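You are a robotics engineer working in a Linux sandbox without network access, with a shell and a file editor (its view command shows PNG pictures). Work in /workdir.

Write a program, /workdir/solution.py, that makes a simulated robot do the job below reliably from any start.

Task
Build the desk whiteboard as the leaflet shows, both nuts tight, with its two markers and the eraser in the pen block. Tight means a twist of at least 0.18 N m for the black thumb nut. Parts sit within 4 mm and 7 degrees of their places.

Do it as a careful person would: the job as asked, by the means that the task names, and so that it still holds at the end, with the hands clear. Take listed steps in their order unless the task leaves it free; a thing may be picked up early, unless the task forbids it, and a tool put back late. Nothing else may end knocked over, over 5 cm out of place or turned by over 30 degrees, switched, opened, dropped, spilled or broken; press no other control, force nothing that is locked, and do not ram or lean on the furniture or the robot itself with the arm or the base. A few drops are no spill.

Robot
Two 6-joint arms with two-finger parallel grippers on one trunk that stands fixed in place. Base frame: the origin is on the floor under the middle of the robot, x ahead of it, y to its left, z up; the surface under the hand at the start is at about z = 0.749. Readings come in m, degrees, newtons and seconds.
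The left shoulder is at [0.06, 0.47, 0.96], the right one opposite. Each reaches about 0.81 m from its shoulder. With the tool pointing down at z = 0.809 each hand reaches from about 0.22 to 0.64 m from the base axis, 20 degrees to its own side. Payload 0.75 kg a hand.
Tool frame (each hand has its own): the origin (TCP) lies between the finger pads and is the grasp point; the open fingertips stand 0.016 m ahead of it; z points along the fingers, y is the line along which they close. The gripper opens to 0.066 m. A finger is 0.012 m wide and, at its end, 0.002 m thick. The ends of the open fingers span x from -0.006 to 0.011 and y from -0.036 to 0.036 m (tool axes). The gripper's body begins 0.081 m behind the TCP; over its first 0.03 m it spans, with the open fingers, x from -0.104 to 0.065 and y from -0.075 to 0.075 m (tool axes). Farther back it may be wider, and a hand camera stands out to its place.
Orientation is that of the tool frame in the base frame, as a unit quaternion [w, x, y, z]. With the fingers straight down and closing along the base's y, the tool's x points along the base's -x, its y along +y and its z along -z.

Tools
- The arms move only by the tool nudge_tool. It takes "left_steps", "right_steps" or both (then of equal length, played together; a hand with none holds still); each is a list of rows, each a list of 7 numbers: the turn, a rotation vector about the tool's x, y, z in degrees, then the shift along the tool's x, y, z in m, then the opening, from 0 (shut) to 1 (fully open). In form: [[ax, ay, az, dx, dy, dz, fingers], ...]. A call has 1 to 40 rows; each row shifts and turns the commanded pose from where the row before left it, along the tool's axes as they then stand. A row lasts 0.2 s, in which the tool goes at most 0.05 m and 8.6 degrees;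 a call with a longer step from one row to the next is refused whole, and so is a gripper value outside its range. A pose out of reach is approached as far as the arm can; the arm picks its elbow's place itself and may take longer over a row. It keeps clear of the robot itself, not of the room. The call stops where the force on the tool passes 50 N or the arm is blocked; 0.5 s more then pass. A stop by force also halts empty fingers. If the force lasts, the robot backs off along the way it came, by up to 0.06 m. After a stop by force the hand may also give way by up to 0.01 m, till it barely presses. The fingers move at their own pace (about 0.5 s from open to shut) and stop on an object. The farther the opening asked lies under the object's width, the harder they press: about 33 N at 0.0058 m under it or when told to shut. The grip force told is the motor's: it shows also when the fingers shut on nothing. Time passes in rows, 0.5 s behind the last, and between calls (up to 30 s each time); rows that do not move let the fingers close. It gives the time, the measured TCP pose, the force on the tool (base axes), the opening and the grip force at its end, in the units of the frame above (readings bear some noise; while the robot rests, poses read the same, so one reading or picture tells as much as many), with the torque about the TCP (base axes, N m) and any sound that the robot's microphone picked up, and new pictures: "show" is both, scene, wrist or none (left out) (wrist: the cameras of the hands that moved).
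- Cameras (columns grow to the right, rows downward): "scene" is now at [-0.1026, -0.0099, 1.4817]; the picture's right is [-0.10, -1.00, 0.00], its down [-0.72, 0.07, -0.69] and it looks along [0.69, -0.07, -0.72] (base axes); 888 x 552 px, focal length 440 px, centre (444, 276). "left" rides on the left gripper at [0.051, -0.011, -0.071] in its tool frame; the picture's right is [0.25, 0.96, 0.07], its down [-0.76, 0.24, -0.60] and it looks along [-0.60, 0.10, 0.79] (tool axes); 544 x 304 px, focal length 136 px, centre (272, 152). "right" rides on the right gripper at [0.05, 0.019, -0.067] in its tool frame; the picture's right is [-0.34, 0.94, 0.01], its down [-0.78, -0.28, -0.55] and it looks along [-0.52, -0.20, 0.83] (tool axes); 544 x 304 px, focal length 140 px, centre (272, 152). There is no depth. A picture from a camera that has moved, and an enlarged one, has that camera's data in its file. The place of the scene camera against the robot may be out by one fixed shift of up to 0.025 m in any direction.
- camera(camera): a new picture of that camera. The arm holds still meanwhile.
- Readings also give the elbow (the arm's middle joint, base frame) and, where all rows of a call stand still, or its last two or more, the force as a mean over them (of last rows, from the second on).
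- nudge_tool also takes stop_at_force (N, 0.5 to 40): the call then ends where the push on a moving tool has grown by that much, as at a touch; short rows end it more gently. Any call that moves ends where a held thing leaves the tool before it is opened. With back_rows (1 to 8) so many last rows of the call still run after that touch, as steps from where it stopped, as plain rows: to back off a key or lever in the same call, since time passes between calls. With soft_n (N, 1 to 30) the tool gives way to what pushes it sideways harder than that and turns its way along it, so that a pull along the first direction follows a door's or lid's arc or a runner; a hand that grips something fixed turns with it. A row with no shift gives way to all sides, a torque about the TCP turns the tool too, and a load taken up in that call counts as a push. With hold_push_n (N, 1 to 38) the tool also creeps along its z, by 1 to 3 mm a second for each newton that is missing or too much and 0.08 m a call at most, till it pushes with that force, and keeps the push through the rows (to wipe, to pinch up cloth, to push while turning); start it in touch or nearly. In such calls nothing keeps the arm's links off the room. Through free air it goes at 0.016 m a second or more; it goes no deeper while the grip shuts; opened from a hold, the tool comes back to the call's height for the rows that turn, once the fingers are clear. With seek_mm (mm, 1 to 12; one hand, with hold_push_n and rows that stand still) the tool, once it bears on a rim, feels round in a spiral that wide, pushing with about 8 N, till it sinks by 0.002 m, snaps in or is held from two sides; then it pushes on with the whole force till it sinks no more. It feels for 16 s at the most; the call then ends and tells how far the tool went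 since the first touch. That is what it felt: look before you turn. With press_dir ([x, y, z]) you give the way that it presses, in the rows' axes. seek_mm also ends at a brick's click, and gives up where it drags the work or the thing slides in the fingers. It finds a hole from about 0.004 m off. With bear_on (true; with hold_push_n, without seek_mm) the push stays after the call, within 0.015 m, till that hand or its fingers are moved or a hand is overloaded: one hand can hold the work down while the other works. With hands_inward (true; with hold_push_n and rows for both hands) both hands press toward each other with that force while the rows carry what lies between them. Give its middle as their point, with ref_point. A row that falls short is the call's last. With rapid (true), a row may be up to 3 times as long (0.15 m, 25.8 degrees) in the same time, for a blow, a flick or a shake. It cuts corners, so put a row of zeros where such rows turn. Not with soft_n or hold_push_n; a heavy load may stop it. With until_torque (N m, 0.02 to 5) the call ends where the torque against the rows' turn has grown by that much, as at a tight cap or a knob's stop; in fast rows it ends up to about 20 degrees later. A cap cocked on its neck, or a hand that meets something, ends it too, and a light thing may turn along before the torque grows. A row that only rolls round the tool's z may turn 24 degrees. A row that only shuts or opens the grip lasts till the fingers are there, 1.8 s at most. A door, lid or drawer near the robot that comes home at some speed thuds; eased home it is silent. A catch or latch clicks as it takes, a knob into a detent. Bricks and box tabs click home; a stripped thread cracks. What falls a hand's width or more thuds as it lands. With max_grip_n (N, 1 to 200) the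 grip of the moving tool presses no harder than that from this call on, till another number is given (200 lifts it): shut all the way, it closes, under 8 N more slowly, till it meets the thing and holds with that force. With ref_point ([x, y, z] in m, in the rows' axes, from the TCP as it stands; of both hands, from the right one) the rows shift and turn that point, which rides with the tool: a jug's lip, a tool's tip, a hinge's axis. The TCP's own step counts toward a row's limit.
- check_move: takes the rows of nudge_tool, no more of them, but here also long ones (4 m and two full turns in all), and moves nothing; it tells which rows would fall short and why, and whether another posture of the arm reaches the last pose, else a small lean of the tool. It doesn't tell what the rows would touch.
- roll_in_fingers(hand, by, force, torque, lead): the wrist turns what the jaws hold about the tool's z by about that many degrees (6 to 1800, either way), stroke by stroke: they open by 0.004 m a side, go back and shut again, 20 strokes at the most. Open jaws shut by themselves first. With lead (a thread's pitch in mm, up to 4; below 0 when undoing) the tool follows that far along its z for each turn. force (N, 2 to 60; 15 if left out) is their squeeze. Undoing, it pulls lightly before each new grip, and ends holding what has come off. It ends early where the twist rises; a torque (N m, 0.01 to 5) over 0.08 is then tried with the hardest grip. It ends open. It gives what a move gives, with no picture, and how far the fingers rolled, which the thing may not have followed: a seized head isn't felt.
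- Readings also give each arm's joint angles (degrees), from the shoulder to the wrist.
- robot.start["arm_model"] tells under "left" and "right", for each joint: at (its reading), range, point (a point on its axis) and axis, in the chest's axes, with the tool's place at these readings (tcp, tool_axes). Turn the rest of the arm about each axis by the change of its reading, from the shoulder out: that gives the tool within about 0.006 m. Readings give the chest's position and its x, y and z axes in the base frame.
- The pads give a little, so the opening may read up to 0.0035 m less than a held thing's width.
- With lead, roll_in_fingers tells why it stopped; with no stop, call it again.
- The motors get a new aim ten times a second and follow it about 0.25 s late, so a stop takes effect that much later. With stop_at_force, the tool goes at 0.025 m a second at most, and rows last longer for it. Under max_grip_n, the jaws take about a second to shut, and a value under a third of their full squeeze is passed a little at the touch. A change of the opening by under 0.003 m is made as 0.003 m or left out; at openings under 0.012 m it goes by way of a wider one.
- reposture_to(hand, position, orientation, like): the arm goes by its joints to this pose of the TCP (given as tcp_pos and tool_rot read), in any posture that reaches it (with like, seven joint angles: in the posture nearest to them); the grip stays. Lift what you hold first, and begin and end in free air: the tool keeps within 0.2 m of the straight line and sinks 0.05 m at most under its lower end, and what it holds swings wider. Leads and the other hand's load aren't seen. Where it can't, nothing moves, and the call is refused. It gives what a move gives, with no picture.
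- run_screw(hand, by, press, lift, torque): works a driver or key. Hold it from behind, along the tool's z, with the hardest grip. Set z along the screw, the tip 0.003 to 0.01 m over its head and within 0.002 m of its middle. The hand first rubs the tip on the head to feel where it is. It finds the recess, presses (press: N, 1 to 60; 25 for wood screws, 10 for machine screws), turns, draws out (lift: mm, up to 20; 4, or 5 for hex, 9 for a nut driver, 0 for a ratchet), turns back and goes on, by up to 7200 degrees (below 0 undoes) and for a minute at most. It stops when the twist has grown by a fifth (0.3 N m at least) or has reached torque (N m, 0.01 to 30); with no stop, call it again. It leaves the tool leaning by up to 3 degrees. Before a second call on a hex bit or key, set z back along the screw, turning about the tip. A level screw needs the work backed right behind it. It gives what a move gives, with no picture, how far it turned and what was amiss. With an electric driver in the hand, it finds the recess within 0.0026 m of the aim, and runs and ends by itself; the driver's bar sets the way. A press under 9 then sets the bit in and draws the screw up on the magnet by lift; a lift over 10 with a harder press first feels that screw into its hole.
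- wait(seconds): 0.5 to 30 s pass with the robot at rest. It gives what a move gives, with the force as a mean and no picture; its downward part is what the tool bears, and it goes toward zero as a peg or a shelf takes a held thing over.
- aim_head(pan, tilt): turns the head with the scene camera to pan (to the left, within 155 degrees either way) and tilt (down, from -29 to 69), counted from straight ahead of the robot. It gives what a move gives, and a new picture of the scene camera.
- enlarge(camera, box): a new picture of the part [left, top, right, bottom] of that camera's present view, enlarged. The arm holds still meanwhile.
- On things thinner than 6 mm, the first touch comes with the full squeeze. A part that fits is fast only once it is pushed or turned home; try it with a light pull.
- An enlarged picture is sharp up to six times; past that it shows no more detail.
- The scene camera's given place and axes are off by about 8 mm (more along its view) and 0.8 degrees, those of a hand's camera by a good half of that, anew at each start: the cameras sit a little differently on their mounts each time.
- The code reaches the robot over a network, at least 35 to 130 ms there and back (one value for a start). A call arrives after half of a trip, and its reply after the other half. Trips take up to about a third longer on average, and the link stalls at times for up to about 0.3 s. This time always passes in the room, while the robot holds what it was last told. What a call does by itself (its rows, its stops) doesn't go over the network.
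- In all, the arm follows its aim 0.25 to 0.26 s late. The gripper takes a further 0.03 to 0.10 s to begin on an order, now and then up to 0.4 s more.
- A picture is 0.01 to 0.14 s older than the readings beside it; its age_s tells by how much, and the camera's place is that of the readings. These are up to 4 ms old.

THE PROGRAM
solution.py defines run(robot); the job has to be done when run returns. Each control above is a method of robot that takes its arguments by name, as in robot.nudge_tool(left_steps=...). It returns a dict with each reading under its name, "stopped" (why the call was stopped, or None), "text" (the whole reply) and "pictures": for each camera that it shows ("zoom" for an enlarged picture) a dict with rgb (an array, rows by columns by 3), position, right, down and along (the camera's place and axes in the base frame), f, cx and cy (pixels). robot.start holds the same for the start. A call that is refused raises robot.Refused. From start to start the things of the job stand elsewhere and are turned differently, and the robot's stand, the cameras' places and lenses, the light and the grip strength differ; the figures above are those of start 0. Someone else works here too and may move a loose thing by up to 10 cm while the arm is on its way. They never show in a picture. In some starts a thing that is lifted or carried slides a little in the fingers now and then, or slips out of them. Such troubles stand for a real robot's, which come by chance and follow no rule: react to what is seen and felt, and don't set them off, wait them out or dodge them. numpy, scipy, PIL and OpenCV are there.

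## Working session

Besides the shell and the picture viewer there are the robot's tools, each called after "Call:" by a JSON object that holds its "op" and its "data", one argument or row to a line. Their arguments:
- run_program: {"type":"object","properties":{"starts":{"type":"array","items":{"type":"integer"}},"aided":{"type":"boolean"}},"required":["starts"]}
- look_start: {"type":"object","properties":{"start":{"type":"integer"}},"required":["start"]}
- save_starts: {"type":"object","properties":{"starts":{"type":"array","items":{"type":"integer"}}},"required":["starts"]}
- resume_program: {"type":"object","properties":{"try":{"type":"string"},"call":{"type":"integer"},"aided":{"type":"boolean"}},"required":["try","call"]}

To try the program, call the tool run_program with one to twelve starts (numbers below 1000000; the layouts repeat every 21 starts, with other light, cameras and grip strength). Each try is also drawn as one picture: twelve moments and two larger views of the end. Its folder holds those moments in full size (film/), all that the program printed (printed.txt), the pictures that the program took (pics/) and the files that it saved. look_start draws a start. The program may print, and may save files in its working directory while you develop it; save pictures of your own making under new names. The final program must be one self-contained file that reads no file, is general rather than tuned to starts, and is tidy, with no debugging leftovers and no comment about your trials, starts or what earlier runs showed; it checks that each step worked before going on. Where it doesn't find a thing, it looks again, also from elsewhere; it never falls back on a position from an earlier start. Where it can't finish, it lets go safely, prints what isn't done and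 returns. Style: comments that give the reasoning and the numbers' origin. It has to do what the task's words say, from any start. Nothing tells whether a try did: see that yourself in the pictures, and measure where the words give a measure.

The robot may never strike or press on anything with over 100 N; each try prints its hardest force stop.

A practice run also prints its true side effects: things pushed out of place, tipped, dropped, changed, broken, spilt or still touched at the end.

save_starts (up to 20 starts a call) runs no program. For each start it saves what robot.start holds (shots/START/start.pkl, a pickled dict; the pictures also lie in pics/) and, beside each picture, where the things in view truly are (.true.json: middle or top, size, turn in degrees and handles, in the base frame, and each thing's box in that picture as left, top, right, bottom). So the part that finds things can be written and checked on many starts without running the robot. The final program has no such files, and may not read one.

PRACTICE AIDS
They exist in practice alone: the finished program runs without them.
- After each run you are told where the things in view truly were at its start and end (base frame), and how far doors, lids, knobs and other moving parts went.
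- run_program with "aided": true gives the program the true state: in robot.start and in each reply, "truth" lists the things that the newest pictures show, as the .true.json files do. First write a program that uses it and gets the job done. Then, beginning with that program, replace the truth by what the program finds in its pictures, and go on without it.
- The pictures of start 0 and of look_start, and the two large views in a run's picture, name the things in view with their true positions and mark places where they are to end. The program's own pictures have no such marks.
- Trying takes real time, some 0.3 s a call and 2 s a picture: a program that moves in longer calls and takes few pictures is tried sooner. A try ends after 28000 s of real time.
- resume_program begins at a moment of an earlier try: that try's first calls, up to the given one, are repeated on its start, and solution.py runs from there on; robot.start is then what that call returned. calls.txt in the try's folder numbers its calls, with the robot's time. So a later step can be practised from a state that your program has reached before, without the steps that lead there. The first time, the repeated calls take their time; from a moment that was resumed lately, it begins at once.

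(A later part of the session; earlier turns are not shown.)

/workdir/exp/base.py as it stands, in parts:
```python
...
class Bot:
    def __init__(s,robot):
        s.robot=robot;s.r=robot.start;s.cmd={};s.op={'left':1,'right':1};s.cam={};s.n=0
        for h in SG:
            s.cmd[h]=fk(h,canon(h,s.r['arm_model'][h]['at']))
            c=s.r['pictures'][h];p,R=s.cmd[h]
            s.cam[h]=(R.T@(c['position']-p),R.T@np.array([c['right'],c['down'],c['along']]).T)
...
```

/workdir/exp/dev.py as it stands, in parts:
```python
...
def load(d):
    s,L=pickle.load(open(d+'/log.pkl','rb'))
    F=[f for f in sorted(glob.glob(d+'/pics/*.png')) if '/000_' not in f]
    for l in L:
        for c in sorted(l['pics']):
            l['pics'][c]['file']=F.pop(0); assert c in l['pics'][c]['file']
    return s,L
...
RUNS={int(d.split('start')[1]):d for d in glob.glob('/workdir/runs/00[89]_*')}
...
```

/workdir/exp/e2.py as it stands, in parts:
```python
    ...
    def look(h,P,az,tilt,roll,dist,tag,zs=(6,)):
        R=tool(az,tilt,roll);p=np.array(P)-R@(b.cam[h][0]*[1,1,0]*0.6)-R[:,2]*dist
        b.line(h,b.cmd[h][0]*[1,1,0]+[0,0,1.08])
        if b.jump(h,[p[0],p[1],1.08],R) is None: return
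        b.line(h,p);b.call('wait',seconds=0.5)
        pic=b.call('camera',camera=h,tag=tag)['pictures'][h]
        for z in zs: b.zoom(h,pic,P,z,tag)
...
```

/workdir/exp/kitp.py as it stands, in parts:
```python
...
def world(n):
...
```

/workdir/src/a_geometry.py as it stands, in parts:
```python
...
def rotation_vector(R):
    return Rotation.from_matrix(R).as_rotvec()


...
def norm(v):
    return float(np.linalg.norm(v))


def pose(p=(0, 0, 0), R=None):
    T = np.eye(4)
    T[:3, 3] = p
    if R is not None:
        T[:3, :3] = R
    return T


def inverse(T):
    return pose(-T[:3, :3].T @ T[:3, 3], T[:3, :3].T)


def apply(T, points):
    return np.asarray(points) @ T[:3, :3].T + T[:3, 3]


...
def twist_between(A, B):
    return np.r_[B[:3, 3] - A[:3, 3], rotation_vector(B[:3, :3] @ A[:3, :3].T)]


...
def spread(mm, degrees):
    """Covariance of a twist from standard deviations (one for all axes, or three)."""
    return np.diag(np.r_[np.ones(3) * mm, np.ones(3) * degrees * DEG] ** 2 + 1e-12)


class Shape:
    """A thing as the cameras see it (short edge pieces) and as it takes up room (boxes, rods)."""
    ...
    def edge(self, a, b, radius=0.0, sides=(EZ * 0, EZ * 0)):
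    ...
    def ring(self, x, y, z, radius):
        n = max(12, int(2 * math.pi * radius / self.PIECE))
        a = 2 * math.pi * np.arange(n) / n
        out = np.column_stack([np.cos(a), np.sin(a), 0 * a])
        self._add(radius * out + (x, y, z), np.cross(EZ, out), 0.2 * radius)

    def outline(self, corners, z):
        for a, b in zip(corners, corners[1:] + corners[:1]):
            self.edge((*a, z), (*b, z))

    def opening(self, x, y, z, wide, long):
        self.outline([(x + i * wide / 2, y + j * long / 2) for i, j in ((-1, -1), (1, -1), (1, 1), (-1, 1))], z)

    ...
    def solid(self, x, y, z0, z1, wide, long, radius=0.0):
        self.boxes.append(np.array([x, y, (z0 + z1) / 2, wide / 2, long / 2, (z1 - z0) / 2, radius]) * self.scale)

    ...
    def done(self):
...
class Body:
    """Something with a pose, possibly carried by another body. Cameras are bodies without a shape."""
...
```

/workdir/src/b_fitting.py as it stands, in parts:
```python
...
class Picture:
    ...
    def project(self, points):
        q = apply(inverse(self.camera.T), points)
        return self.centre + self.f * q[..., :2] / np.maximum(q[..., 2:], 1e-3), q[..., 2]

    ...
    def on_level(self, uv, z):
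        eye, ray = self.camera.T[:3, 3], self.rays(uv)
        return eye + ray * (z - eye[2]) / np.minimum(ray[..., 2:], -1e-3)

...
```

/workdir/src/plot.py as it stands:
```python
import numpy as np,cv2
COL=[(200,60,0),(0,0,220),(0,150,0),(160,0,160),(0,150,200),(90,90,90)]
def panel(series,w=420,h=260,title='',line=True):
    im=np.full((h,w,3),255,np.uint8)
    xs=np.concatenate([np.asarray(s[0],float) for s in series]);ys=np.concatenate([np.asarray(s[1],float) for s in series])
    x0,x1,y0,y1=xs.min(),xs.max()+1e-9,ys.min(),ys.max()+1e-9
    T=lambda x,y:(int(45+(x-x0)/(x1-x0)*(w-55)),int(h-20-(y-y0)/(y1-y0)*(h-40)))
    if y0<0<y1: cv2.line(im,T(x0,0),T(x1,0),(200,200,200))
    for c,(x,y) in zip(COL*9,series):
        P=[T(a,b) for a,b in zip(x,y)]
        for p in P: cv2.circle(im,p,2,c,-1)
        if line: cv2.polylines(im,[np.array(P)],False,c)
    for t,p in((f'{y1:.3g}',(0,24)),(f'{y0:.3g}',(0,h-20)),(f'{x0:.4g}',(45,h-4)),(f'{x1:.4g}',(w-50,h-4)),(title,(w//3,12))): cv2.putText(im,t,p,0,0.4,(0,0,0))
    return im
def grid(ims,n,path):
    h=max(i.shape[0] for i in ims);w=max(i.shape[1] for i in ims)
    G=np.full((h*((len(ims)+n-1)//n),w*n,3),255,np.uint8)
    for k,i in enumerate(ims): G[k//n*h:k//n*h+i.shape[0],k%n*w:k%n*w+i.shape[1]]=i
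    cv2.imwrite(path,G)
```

View /workdir/runs/008_start9/pics/002_scene.png

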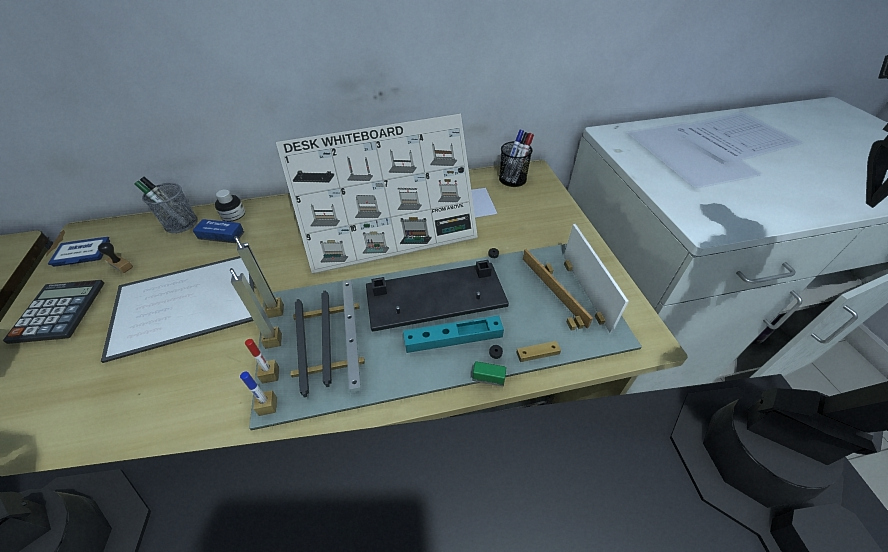

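```bash
cd /workdir && cat > /tmp/a.py <<'E'
exec(open('/workdir/exp/dev.py').read());exec(open('/workdir/exp/kitp.py').read())
sc,cam,P,B=world(9)
Fit(P[1:2],B,B,{cam:spread(15,1.2)},tries=24)
p=P[0];Fi=inverse(B[0].T)
for z in (780,800,833,850):
    print(z,'plate',p.on_level([[0,474],[690,387]],z).ravel(),'oct',p.on_level([[671,437],[686,387],[705,497],[150,511],[122,470]],z)[:,:2].ravel())
print('table',apply(Fi,p.on_level([[686,360],[540,160],[60,222]],749)))
for z in (750,800,850,900): print(z,'cab',apply(Fi,p.on_level([[693,256],[583,127],[835,97]],z)).ravel())
print('leaf',apply(Fi,p.on_level([[312,272],[478,238]],749)),apply(Fi,p.on_level([[277,142],[461,114]],1014)))
print('cups',apply(Fi,p.on_level([[512,178],[180,222],[232,213],[220,238]],749)))
ims=[cv2.resize(cv2.imread(RUNS[n]+'/pics/002_scene.png'),None,fx=.66,fy=.66,interpolation=cv2.INTER_AREA) for n in (1,4,8,14,16,19)]
grid(ims,3,'v/p.png')
E
python3 /tmp/a.py
```

```text
780 plate [ 203.71  655.91  780.    197.71 -481.99  780.  ] oct [ 119.28 -403.94  198.65 -475.01   29.83 -408.64  118.93  403.62  184.6   468.19]
800 plate [ 195.05  635.72  800.    189.23 -467.77  800.  ] oct [ 113.17 -392.07  190.15 -460.99   26.43 -396.64  112.84  391.06  176.52  453.68]
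833 plate [ 180.77  602.41  833.    175.24 -444.3   833.  ] oct [ 103.1  -372.49  176.11 -437.87   20.82 -376.82  102.78  370.33  163.19  429.74]
850 plate [ 173.41  585.25  850.    168.04 -432.2   850.  ] oct [  97.91 -362.41  168.88 -425.96   17.93 -366.62   97.6   359.66  156.32  417.4 ]
table [[-263.44 -445.98   -4.  ]
 [ 485.3  -441.06   -4.  ]
 [ 493.04  945.63   -4.  ]]
750 cab [  -11.26  -638.94    -3.     653.09  -669.47    -3.     646.74 -1726.27    -3.  ]
800 cab [  -51.33  -585.64    47.     564.97  -613.96    47.     559.08 -1594.32    47.  ]
850 cab [  -91.39  -532.34    97.     476.85  -558.45    97.     471.42 -1462.37    97.  ]
900 cab [ -131.46  -479.03   147.     388.73  -502.94   147.     383.76 -1330.42   147.  ]
leaf [[ 144.67  270.88   -4.  ]
 [ 171.63 -147.19   -4.  ]] [[ 278.93  278.74  261.  ]
 [ 311.59 -131.52  261.  ]]
cups [[ 409.72 -321.1    -4.  ]
 [ 417.54  622.81   -4.  ]
 [ 426.25  489.3    -4.  ]
 [ 323.65  505.72   -4.  ]]
```

View /workdir/v/p.png

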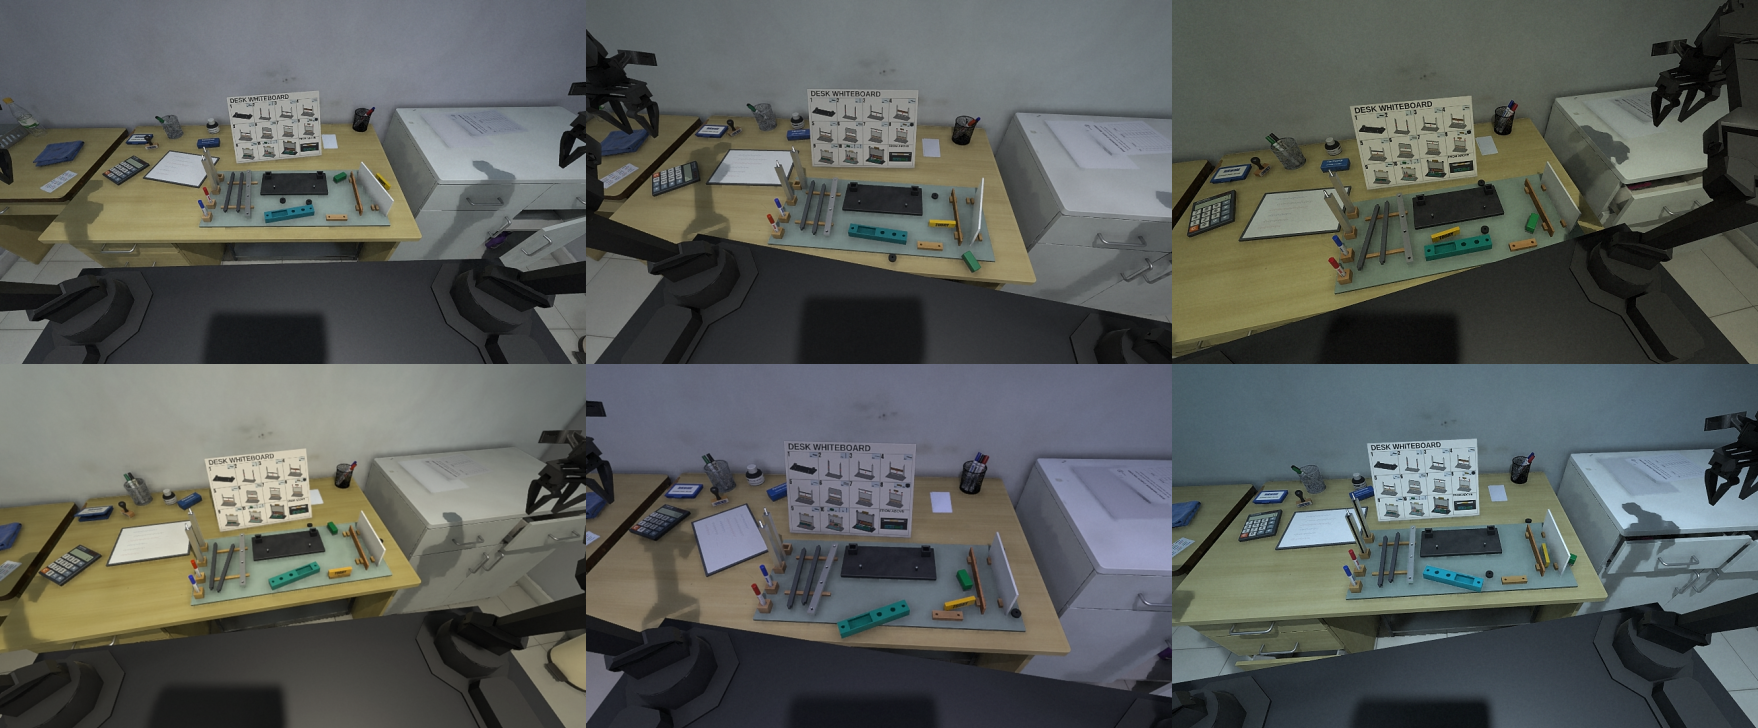

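```bash
cd /workdir
cat > src/c_kit.py <<'E'


# ----------------------------------------------------------------------------
# The kit, measured from enlarged pictures. All parts share one scale, a few
# percent off these figures, which is measured anew on the board. Each part's
# frame lies as in the finished whiteboard: origin in the middle of its
# underside, x away from the robot, y to the left, z up. The foot's frame, with
# z = 0 on the framing board, is the one that places are given in.
# ----------------------------------------------------------------------------
PLATE, SOCKET_TOP, FRAME_X, POST_Y, STUD_Y = 16.0, 42.0, 35.0, 120.0, 123.0
POST_BODY, POST_LENGTH, SPAN = 195.4, 218.4, 232.4
RAIL, CORK, PANEL, BAR = 14.0, 35.0, 105.0, 12.0
PIN_X, PIN_Y, PIN_TOP = -36.0, 88.0, 34.0
BLOCK, PEG, BOARD = 28.0, 9.0, 9.0
HOLE_YS, POCKET_Y = (56.0, 16.0), -39.3
POST_TOP = PLATE + POST_BODY
SIDES = (1, -1)


def foot_shape(shape):
    shape.box(0, 0, 0, PLATE, 130, 300, 3.7)
    for side in SIDES:
        shape.box(FRAME_X, side * POST_Y, PLATE, SOCKET_TOP, 29, 29)
        shape.opening(FRAME_X, side * POST_Y, SOCKET_TOP, 21.5, 21.5)
        shape.rod(PIN_X, side * PIN_Y, PLATE, PIN_TOP - 1.6, 4)


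def board_shape(shape):
    shape.box(-60, 0, -BOARD, 0, 320, 760, 1.7)
    for x in (40, -40):                                 # holders of the posts
        shape.box(x, 350, 0, 26, 31.3, 31.3)
        shape.opening(x, 350, 26, 22, 22)
    for x in (-120, -185):                              # holders of the markers
        shape.box(x, 350, 0, 28, 30, 30)
        shape.ring(x, 350, 28, 7.9)
    for x in (10, -130):                                # bearers under the rails and the bar
        shape.box(x, 240, 0, 10, 9.6, 140)
    for x, y, side in itertools.product((20, -140), (-270, -335), SIDES):
        shape.box(x, y + side * 8.5, 0, 13.5, 24, 10)   # slots of the cork and the panel
    shape.box(-188, -170, 0, 14, 23.5, 83.5)            # holder of the sign


def post_shape(shape):
    # The groove faces -y. It is 7 wide and opens to 10.2 at the top.
    def section(half):
        return [(9, -9), (9, 9), (-9, 9), (-9, -9), (-half, -9), (-half, -3), (half, -3), (half, -9)]

    shape.outline(section(5.1), POST_BODY)
    shape.outline(section(3.5), 0)
    for x, y in section(3.5):
        shape.edge((x, y, 0), (x, y, POST_BODY - 2))
    shape.solid(0, 3, 0, POST_BODY, 18, 12)
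    for side in SIDES:
        shape.solid(side * 6.25, -6, 0, POST_BODY - 1, 5.5, 6)
    shape.rod(0, STUD_Y - POST_Y, POST_BODY, POST_LENGTH - 1.2, 3, rings=(0,))
    shape.ring(0, STUD_Y - POST_Y, POST_LENGTH, 2)


def rail_shape(shape):
    shape.box(0, 0, 0, RAIL, RAIL, 220.8)
    for side in SIDES:
        shape.box(0, side * (SPAN + 220.8) / 4, 0, RAIL, 5.9, (SPAN - 220.8) / 2)


def cork_shape(shape):
    shape.box(0, 0, 0, CORK, 6, SPAN)


def panel_shape(shape):
    shape.box(0, 0, 0, PANEL, 6, SPAN)


def bar_shape(shape):
    shape.box(0, 0, 0, BAR, 20, 272)
    for y, side, z in itertools.product((30, STUD_Y), SIDES, (0, BAR)):
        shape.ring(0, side * y, z, 4.5)


def sign_shape(shape):
    shape.box(0, 0, PEG, 36, 12.3, 90.2, 1.6)
    for side in SIDES:
        shape.rod(0, side * 30, 0, PEG, 3, rings=(0,))


def nut_shape(shape):
    shape.rod(0, 0, 3, 15, 13)
    shape.rod(0, 0, 0, 3, 8, rings=(0,))
    for z in (0, 15):
        shape.ring(0, 0, z, 3.25)


def block_shape(shape):
    shape.box(0, 0, 0, BLOCK, 36, 200)
    for side, z in itertools.product(SIDES, (0, BLOCK)):
        shape.ring(0, side * PIN_Y, z, 4.7)
    for y in HOLE_YS:
        shape.ring(0, y, BLOCK, 7.1)
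    shape.opening(0, POCKET_Y, BLOCK, 30.4, 63)


def marker_shape(shape):
    shape.rod(0, 0, 0, 68, 6.45, rings=(0,))
    shape.rod(0, 0, 68, 112, 6.9)


def eraser_shape(shape):
    shape.box(0, 0, 7, 32, 25.6, 59.6, 1.9)
    shape.box(0, 0, 0, 7, 25.4, 58.6)


def made(recipe, scale):
    shape = Shape(scale)
    recipe(shape)
    return shape.done()
E
cat > src/d_kinematics.py <<'E'


# ----------------------------------------------------------------------------
# The arms: waist, shoulder, elbow and a wrist whose three axes meet. Lengths
# and ranges are those of robot.start["arm_model"].
# ----------------------------------------------------------------------------
UPPER, FORE, WRIST, CRANK = 305.85, 300.0, 199.7, 11.227 * DEG
LOW = np.array([-175, -104, 2, -175, -105, -175]) * DEG
HIGH = np.array([175, 70, 178, 175, 126, 175]) * DEG
LEVER = np.array([700, 700, 500, 200, 260, 150.0])     # mm that the hand and its load move per radian


def about(axis, angles):
    c, s = np.cos(angles), np.sin(angles)
    R = np.zeros(c.shape + (3, 3))
    i, j = (axis + 1) % 3, (axis + 2) % 3
    R[..., axis, axis] = 1
    R[..., i, i] = R[..., j, j] = c
    R[..., j, i], R[..., i, j] = s, -s
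    return R


def poses(p, R):
    T = np.zeros(R.shape[:-2] + (4, 4))
    T[..., :3, :3], T[..., :3, 3], T[..., 3, 3] = R, p, 1
    return T


def shoulder(side):
    return np.array([60.0, 470.0 * side, 960.0])


def links(side, q):
    """Poses of upper arm, forearm, its rolling end, wrist and tool, for one or many postures."""
    waist = about(2, q[..., 0])
    upper = waist @ about(1, q[..., 1])
    fore = waist @ about(1, q[..., 1] + q[..., 2])
    rolled = fore @ about(2, q[..., 3])
    bent = rolled @ about(1, q[..., 4])
    elbow = shoulder(side) + upper @ (UPPER * ry(CRANK)[:, 2])
    wrist = elbow + FORE * fore[..., 2]
    return [poses(shoulder(side), upper), poses(elbow, fore), poses(wrist, rolled), poses(wrist, bent),
            poses(wrist + WRIST * bent[..., 2], bent @ about(2, q[..., 5]))]


def forward(side, q):
    return links(side, q)[-1]


def joint_twists(side, q):
    """Column j: the tool's twist per radian of joint j."""
    upper, fore, rolled, bent, tool = links(side, q)
    axes = np.array([EZ, upper[:3, 1], fore[:3, 1], rolled[:3, 2], bent[:3, 1], tool[:3, 2]])
    points = np.array([T[:3, 3] for T in (upper, upper, fore, rolled, bent, tool)])
    return np.vstack([np.cross(axes, tool[:3, 3] - points).T, axes.T])


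def backward(side, T, flip):
    """Joint angles for one or many tool poses, with the wrist bent one way (flip 1) or the other (-1)."""
    w = T[..., :3, 3] - WRIST * T[..., :3, 2] - shoulder(side)
    cosine = np.clip(((w * w).sum(-1) - UPPER ** 2 - FORE ** 2) / (2 * UPPER * FORE), -1, 1)
    elbow = np.arccos(cosine)
    lean = np.arctan2(np.hypot(w[..., 0], w[..., 1]), w[..., 2]) - np.arctan2(FORE * np.sin(elbow), UPPER + FORE * cosine)
    waist = np.arctan2(w[..., 1], w[..., 0])
    M = np.swapaxes(about(2, waist) @ about(1, lean + elbow), -1, -2) @ T[..., :3, :3]
    return np.stack([waist, lean - CRANK, elbow + CRANK, np.arctan2(flip * M[..., 1, 2], flip * M[..., 0, 2]),
                     flip * np.arccos(np.clip(M[..., 2, 2], -1, 1)),
                     np.arctan2(flip * M[..., 2, 1], -flip * M[..., 2, 0])], -1)


def ease(q):
    """Degrees to spare before a joint's end, a straight elbow or a straight wrist (where control is lost)."""
    spare = np.minimum(q - LOW, HIGH - q).min(-1) / DEG
    return np.minimum(spare, np.minimum((q[..., 2] - CRANK) / DEG - 8, np.abs(q[..., 4]) / DEG - 6))


# ----------------------------------------------------------------------------
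# Room. Everything is a set of boxes (middles, axes, half sizes).
# ----------------------------------------------------------------------------
def spans(*rows):
    """Boxes (middle, half sizes) from rows of x0, x1, y0, y1, z0, z1."""
    low, high = np.array(rows, float)[:, ::2], np.array(rows, float)[:, 1::2]
    return np.hstack([(low + high) / 2, np.abs(high - low) / 2])


def grown(hulls, by):
    return hulls + np.array([0, 0, 0, by, by, by])


# The gripper, measured from pictures and checked against the figures of the task.
PALM = spans((-22, 20, -78, 78, -100, -74), (-38, 30, -30, 30, -140, -96), (-120, -38, -30, 30, -140, -96),
             (38, 65, -32, 32, -98, -64), (18, 42, -25, 25, -110, -85))
FINGER = ((-5, 10, 0, 6, 8, 16), (-9, 13, 0.5, 13, -4, 8), (-17, 17, 2, 21, -22, -4), (-28, 28, 4, 27, -75, -22))
ARM_HULLS = [spans((-35, 80, -40, 40, -20, 330)), spans((-35, 35, -40, 40, -30, 200)),
             spans((-32, 32, -60, 60, -100, 25)), spans((-32, 32, -32, 32, 0, 65))]


def fingers(gap):
    return spans(*[(x0, x1, side * (gap / 2 + y0), side * (gap / 2 + y1), z0, z1)
                   for x0, x1, y0, y1, z0, z1 in FINGER for side in SIDES])


def hand_hulls(gap):
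    # The far parts of the hand and arm are known less well than the fingertips, so they count as bigger.
    return np.vstack([fingers(gap), grown(PALM, 3)])


def placed(T, hulls):
    R = np.broadcast_to(T[..., None, :3, :3], T.shape[:-2] + (len(hulls), 3, 3))
    return T[..., None, :3, 3] + hulls[:, :3] @ np.swapaxes(T[..., :3, :3], -1, -2), R, hulls[:, 3:]


def joined(sets):
    return tuple(np.concatenate([s[k] for s in sets], axis) for k, axis in enumerate((-2, -3, -2)))


def boxes_of(bodies):
    return joined([placed(b.T, b.shape.hulls) for b in bodies])


def box_gaps(a, b):
    """Distances of pairs of boxes along the axis that parts them best (below 0: they overlap)."""
    (ca, Ra, ha), (cb, Rb, hb) = a, b
    R = np.swapaxes(Ra, 1, 2) @ Rb
    t = np.einsum("nji,nj->ni", Ra, cb - ca)
    A = np.abs(R)
    gap = np.full(len(t), -np.inf)
    for faces in (np.abs(t) - ha - np.einsum("nik,nk->ni", A, hb),
                  np.abs(np.einsum("nik,ni->nk", R, t)) - hb - np.einsum("nik,ni->nk", A, ha)):
        gap = np.maximum(gap, np.linalg.norm(np.maximum(faces, 0), axis=1) + np.minimum(faces.max(1), 0))
    i, j = [1, 2, 0], [2, 0, 1]
    edges = (np.abs(t[:, j, None] * R[:, i] - t[:, i, None] * R[:, j]) - ha[:, i, None] * A[:, j]
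             - ha[:, j, None] * A[:, i] - hb[:, None, i] * A[:, :, j] - hb[:, None, j] * A[:, :, i])
    sine = np.sqrt(np.maximum(1 - R * R, 1e-9))
    return np.maximum(gap, np.where(sine > 0.02, edges / sine, -np.inf).max((1, 2)))


def clearance(moving, fixed, enough=30.0):
    """For each of the n sets of moving boxes, its distance from the fixed ones, up to enough."""
    middles, axes, halves = moving
    middles, axes = middles.reshape(-1, len(halves), 3), axes.reshape(-1, len(halves), 3, 3)
    radius = np.linalg.norm(halves, axis=1)
    result = np.full(len(middles), float(enough))
    turn = fixed[1].transpose(1, 0, 2).reshape(3, -1).astype(np.float32)
    origin = np.einsum("mji,mj->mi", fixed[1], fixed[0]).astype(np.float32)
    for first in range(0, len(middles), 100):
        chunk = middles[first:first + 100].astype(np.float32)
        out = np.abs((chunk @ turn).reshape(chunk.shape[:2] + (-1, 3)) - origin) - fixed[2].astype(np.float32)
        np.maximum(out, 0, out=out)
        n, k, m = np.nonzero(np.einsum("nkmi,nkmi->nkm", out, out) < ((radius + enough) ** 2)[:, None])
        n += first
        if len(n):
            np.minimum.at(result, n, box_gaps((middles[n, k], axes[n, k], halves[k]), [part[m] for part in fixed]))
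    return result


def surroundings(scale):
    """Keep-out boxes in the foot's frame: desk, leaning leaflet, desk things behind and left, cabinet."""
    return spans((-600, 900, -900, 1200, -200, -BOARD * scale), (135, 500, -150, 360, -10, 25),
                 (150, 500, -150, 360, 0, 70), (175, 500, -150, 360, 0, 140), (215, 500, -150, 360, 0, 280),
                 (260, 600, -900, 1200, 0, 170), (-300, 600, 440, 1200, -10, 30), (-250, 600, -1200, -510, -10, 130),
                 (470, 600, -1200, 1200, 0, 900))


# The robot's own deck, the turrets of the arms and the mast of the head (base frame).
TRUNK = spans((-300, 182, -650, 650, 740, 838), (-40, 150, 385, 555, 830, 990), (-40, 150, -555, -385, 830, 990),
              (-300, 0, -120, 120, 830, 1600))


def route(start, goal, free, tries=400):
    """Joint-space corners from start to goal, or None; free(a, b) tells whether a straight leg is clear."""
    if free(start, goal):
        return [start, goal]
    trees = [([start], [0]), ([goal], [0])]

    def nearest(tree, q):
        return int(np.argmin((((np.array(tree[0]) - q) * LEVER) ** 2).sum(1)))

    def branch(tree, k):
        return [tree[0][k]] + (branch(tree, tree[1][k]) if k else [])

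    for n in range(tries):
        this, other = trees[n % 2], trees[1 - n % 2]
        # The clutter is on the desk, so aim mostly at postures with the shoulder drawn back and up.
        aim = start + RANDOM.uniform(-0.1, 1.1) * (goal - start)
        aim += RANDOM.normal(size=6) * np.array([15, 10, 15, 25, 20, 25]) * DEG * (0.5 + n / 100)
        aim[1] -= RANDOM.uniform(0, 45) * DEG
        k = nearest(this, np.clip(aim, LOW + 0.1, HIGH - 0.1))
        step = np.clip(aim, LOW + 0.1, HIGH - 0.1) - this[0][k]
        q = this[0][k] + step * min(1, RANDOM.uniform(60, 400) / norm(step * LEVER))
        if q[2] < CRANK + 10 * DEG or not free(this[0][k], q):
            continue
        this[0].append(q)
        this[1].append(k)
        j = nearest(other, q)
        if free(q, other[0][j]):
            path = branch(this, len(this[0]) - 1)[::-1] + branch(other, j)
            path = path[::-1] if n % 2 else path
            short = [0]
            while short[-1] < len(path) - 1:
                short.append(next(k for k in range(len(path) - 1, short[-1], -1)
                                  if k == short[-1] + 1 or free(path[short[-1]], path[k])))
            return [path[k] for k in short]
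    return None
E
cat > /tmp/a.py <<'E'
exec(open('/workdir/exp/dev.py').read())
s,L=load('runs/006_start3')
E=[]
for l in L:
    r=l['r']
    if 'left_tcp_pos' not in r: continue
    for h,sd in (('left',1),('right',-1)):
        a=np.array(r[h+'_joint angles']);q=np.array([-sd*a[0],a[1],a[3],-sd*a[4],a[5],-sd*a[6]])*DEG
        w=r[h+'_tool_rot'];T=pose(np.array(r[h+'_tcp_pos'])*1000,Rotation.from_quat(w[1:]+w[:1]).as_matrix())
        E.append(np.r_[sd,(backward(sd,T,np.sign(q[4]))-q)/DEG,np.array(r['chest position'])*1000])
E=np.array(E)
for sd in (1,-1): print(E[E[:,0]==sd].mean(0),E[E[:,0]==sd].std(0))
print(s['arm_model']['left'])
l=[l for l in L if l['pics']][0];print(l['pics'],l['r'].keys())
E
python3 /tmp/a.py
```

```text
[  1.    -0.02  -0.02   0.02   0.02  -0.04  -0.08   0.     0.   959.8 ] [0.   0.04 0.06 0.08 0.07 0.09 0.08 0.   0.   0.  ]
[ -1.    -0.     0.     0.02   0.06  -0.03   0.05   0.     0.   959.8 ] [0.   0.03 0.03 0.04 0.08 0.07 0.07 0.   0.   0.  ]
{'at': [31.66, 5.52, 0.01, 82.92, 0.08, 92.45, 31.51], 'range': [[-175.0, 175.0], [-104.0, 70.0], [0.0, 0.0], [2.0, 178.0], [-175.0, 175.0], [-105.0, 126.0], [-175.0, 175.0]], 'point': [[0.06, 0.47, -0.048], [0.06, 0.47, 0.0], [0.06, 0.47, 0.0], [0.135, 0.4238, 0.2929], [0.3052, 0.3188, 0.2983], [0.3903, 0.2664, 0.3011], [0.3888, 0.2671, 0.1963]], 'axis': [[0.0, 0.0, -1.0], [0.5248, 0.8512, 0.0], [0.0, 0.0, 0.0], [0.5248, 0.8512, 0.0], [-0.8509, 0.5246, -0.0273], [0.5249, 0.8512, -0.0015], [0.014, -0.0069, 0.9999]], 'slides': [False, False, False, False, False, False, False], 'tcp': [0.3876, 0.2677, 0.1014], 'tool_axes': [[-0.9999, 0.0018, 0.0132], [0.0019, 1.0, 0.0069], [-0.0132, 0.0069, -0.9999]]}
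{'left': {'position': array([0.38, 0.42, 1.05]), 'right': array([ 0.29,  0.94, -0.19]), 'down': array([0.33, 0.09, 0.94]), 'along': array([ 0.9 , -0.33, -0.28]), 'f': 126.7, 'cx': 272.0, 'cy': 152.0, 'age_s': 0.099, 'file': 'runs/006_start3/pics/066_left.png'}} dict_keys(['stopped', 'text', 'taken', 'truth'])
```

```bash
cd /workdir && cat > src/e_arm.py <<'E'


class Arm:
    """One arm: its command, its readings and where its hand truly is."""

    def __init__(self, robot, name):
        self.robot, self.name = robot, name
        self.side = 1 if name == "left" else -1
        self.aim = self.from_readings(robot.start["arm_model"][name]["at"])
        self.opening = 1.0
        self.hand = Body(name + " hand")
        self.note(robot.start)
        view = camera_pose(robot.start["pictures"][name])
        self.mount = inverse(forward(self.side, self.aim)) @ view
        self.camera = Body(name, None, self.mount, self.hand)

    def from_readings(self, angles):
        return np.array(angles)[[0, 1, 3, 4, 5, 6]] * np.array([-self.side, 1, 1, -self.side, 1, -self.side]) * DEG

    def to_readings(self, q):
        angles = q / DEG * np.array([-self.side, 1, 1, -self.side, 1, -self.side])
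        return np.insert(angles, 2, 0).tolist()

    def note(self, reply):
        # Joints read to 0.1 degrees (1 mm at the hand), the tool's place to 0.1 mm: use both.
        q = self.from_readings(reply[self.name + "_joint angles"])
        w, x, y, z = reply[self.name + "_tool_rot"]
        told = pose(1000 * np.array(reply[self.name + "_tcp_pos"]), Rotation.from_quat([x, y, z, w]).as_matrix())
        J, weight = joint_twists(self.side, q), 1 / np.r_[[0.1] * 3, [0.06 * DEG] * 3] ** 2
        miss = twist_between(forward(self.side, q), told)
        self.q = q + np.linalg.solve((J.T * weight) @ J + np.eye(6) / (0.04 * DEG) ** 2, J.T @ (weight * miss))
        self.gap = 1000 * reply[self.name + "_finger_gap"]
        self.force = np.array(reply[self.name + "_ft_force"])
        self.torque = np.array(reply[self.name + "_ft_torque"])
        self.hand.T = forward(self.side, self.q)

    def send(self, postures, opening=None, **options):
        """One row of nudge_tool for each posture."""
        if opening is not None:
            self.opening = opening
        for first in range(0, len(postures), 40):
            rows, last = [], forward(self.side, self.aim)
            for q in postures[first:first + 40]:
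                step = inverse(last) @ forward(self.side, q)
                last = last @ step
                rows.append(np.r_[rotation_vector(step[:3, :3]) / DEG, step[:3, 3] / 1000, self.opening].tolist())
            reply = self.robot.nudge_tool(**{self.name + "_steps": rows}, **options)
            self.aim = q
            self.note(reply)
            if reply["stopped"]:
                break
        return reply

    def leg(self, a, b, pace):
        """Postures along a straight leg in joint space, eased in and out; pace 1 is a row's limit."""
        t = np.linspace(0, 1, 41)
        T = forward(self.side, a + t[:, None] * (b - a))
        turn = np.arccos(np.clip((np.einsum("nij,nij->n", T[1:, :3, :3], T[:-1, :3, :3]) - 1) / 2, -1, 1))
        shift = np.linalg.norm(np.diff(T[:, :3, 3], axis=0), axis=1)
        rows = np.r_[0, np.cumsum(np.maximum(np.maximum(shift / 47, turn / (8 * DEG)), np.abs(b - a).max() / 40 / (14 * DEG)))]
        n = int(math.ceil(rows[-1] / pace + 1.2))
        speed = np.minimum(1, np.minimum(np.arange(n) + 1, n - np.arange(n)) / 2.5)
        return [a + s * (b - a) for s in np.interp(np.cumsum(speed) / speed.sum() * rows[-1], rows, t)]

    def reposture(self, q):
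        T = forward(self.side, q)
        x, y, z, w = Rotation.from_matrix(T[:3, :3]).as_quat().tolist()
        reply = self.robot.reposture_to(hand=self.name, position=(T[:3, 3] / 1000).tolist(),
                                        orientation=[w, x, y, z], like=self.to_readings(q))
        self.aim = q
        self.note(reply)


def camera_pose(data):
    u, _, v = np.linalg.svd(np.column_stack([data["right"], data["down"], data["along"]]))
    return pose(1000 * np.array(data["position"]), u @ v)
E
cat > exp/devrun.py <<'E'

import pickle,time,os,json
np.set_printoptions(precision=2,suppress=True,linewidth=200)
class Logged:
    def __init__(s,robot): s._r=robot;s.start=robot.start;s.Refused=robot.Refused;s.log=[];s.tag='';s.extra={}
    def __getattr__(s,name):
        f=getattr(s._r,name)
        def call(**k):
            t0=time.time();r=f(**k)
            s.log.append(dict(n=len(s.log)+1,name=name,tag=s.tag,args=k,extra=dict(s.extra),r={a:b for a,b in r.items() if a!='pictures'},dt=time.time()-t0,pics={c:{a:b for a,b in p.items() if a!='rgb'} for c,p in r.get('pictures',{}).items()}))
            if r.get('stopped'): print('stopped',name,r['stopped'])
            return r
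        return call
    def save(s): pickle.dump(({a:({c:{x:y for x,y in p.items() if x!='rgb'} for c,p in b.items()} if a=='pictures' else b) for a,b in s.start.items()},s.log),open('log.pkl','wb'))
KIND={'grooved post':'post','cross rail':'rail','cork strip':'cork','white panel':'panel','top bar':'bar','yellow sign':'sign','pen block':'block','slim blue marker':'marker','slim red marker':'marker','green eraser':'eraser','black thumb nut':'nut'}
def true_world(T):
    f=[t for t in T if 'foot' in t['name']][0];sc=[t for t in T if 'framing' in t['name']][0]['size'][0]/.76
    F=pose([f['centre'][0]*1000,f['centre'][1]*1000,f['foot_top_z'][0]*1000],rz((f['yaw']+90)*DEG))
    foot=Body('foot',made(foot_shape,sc),F);B=[foot,Body('board',made(board_shape,sc),None,foot)]
    for t in T:
        if t['name'] in KIND and t['tilt']<2:
            k=KIND[t['name']];B.append(Body(k,made(globals()[k+'_shape'],sc),pose([t['centre'][0]*1e3,t['centre'][1]*1e3,t['foot_top_z'][0]*1e3],rz((t['yaw']+(-90 if k=='post' else 90))*DEG))))
    return sc,B
E
cat > x.sh <<'E'
cat src/[a-h]_*.py exp/devrun.py exp/$1.py > solution.py
E
cat > exp/e5.py <<'E'
def arm_boxes(side,Q,gap=66):
    L=links(side,Q);return joined([placed(T,grown(h,8)) for T,h in zip(L[1:],ARM_HULLS[1:])]+[placed(L[4],hand_hulls(gap))])
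def run(robot):
    R=Logged(robot);sc,B=true_world(robot.start['truth']);F=B[0].T
    arms=[Arm(R,'left'),Arm(R,'right')];rng=np.random.default_rng(int(F[0,3]))
    def go(a,q,pace=.9):
        o=[b for b in arms if b is not a][0]
        fixed=joined([boxes_of(B),placed(F,surroundings(sc)),placed(np.eye(4),TRUNK),arm_boxes(o.side,o.q)])
        def free(x,y):
            n=int(np.abs(y-x)@LEVER/25)+2
            return clearance(arm_boxes(a.side,x+np.linspace(0,1,n)[1:,None]*(y-x)),fixed,26).min()>25
        if not free(q,q): return False
        t0=time.time();path=route(a.aim,q,free,60)
        if path is None: return False
        rows=sum([a.leg(x,y,pace) for x,y in zip(path,path[1:])],[])
        r=a.send(rows)
        print(a.name,len(path),len(rows),'%.1f'%r['t'],'q',q/DEG,'err',(a.q-q)/DEG,'minq4 %.0f'%(np.abs(np.array(rows)[:,4]).min()/DEG))
        if np.abs(a.q-q).max()>8*DEG: a.reposture(q);print('  fixed',(a.q-q)/DEG)
        return True
    park=lambda a:np.array([a.side*20,-35,100,0,80,0])*DEG
    for a in arms: go(a,park(a))
    r=R.aim_head(pan=math.degrees(math.atan2(F[1,3],F[0,3]+100)),tilt=47);cam=Body('scene',None,camera_pose(r['pictures']['scene']));w=Picture(r['pictures']['scene'],cam)
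    def zoom(name,pic,P,z):
        u=np.clip(pic.project(apply(F,P))[0],pic.size/z/2,pic.size-pic.size/z/2);return R.enlarge(camera=name,box=np.r_[u-pic.size/z/2,u+pic.size/z/2].tolist())
    zoom('scene',w,[-60,0,30],1.7)
    for y in (200,-200): zoom('scene',w,[-60,y,30],3)
    for a in arms:
        n=0
        while n<26:
            tgt=apply(F,[rng.uniform(-150,50),a.side*rng.uniform(-120,300),0])
            az=math.atan2(tgt[1]-470*a.side,tgt[0]-60)+rng.normal()*.7
            Rr=rz(az)@ry(math.pi-rng.uniform(0,85)*DEG)@rz(rng.uniform(-3,3))
            T=pose(tgt+[0,0,rng.uniform(70,260)],Rr)
            C=T@a.mount;look=C[:3,2]
            if look[2]>-.5: continue
            hit=apply(inverse(F),C[:3,3]-look*(C[2,3]-F[2,3])/look[2])
            if not(-220<hit[0]<120 and abs(hit[1])<330): continue
            q=backward(a.side,T,rng.choice([1,1,-1]))
            if ease(q)<5 or not go(a,q): continue
            n+=1;R.tag='cal';R.extra=dict(hand=a.name,aim=a.aim,q=a.q)
            r=R.wait(seconds=.5);a.note(r);R.extra['q']=a.q
            R.camera(camera=a.name);R.enlarge(camera=a.name,box=[136,20,408,172]);R.tag=''
        go(a,park(a))
    R.save()
E
sh x.sh e5
```

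```text
(no output)
```

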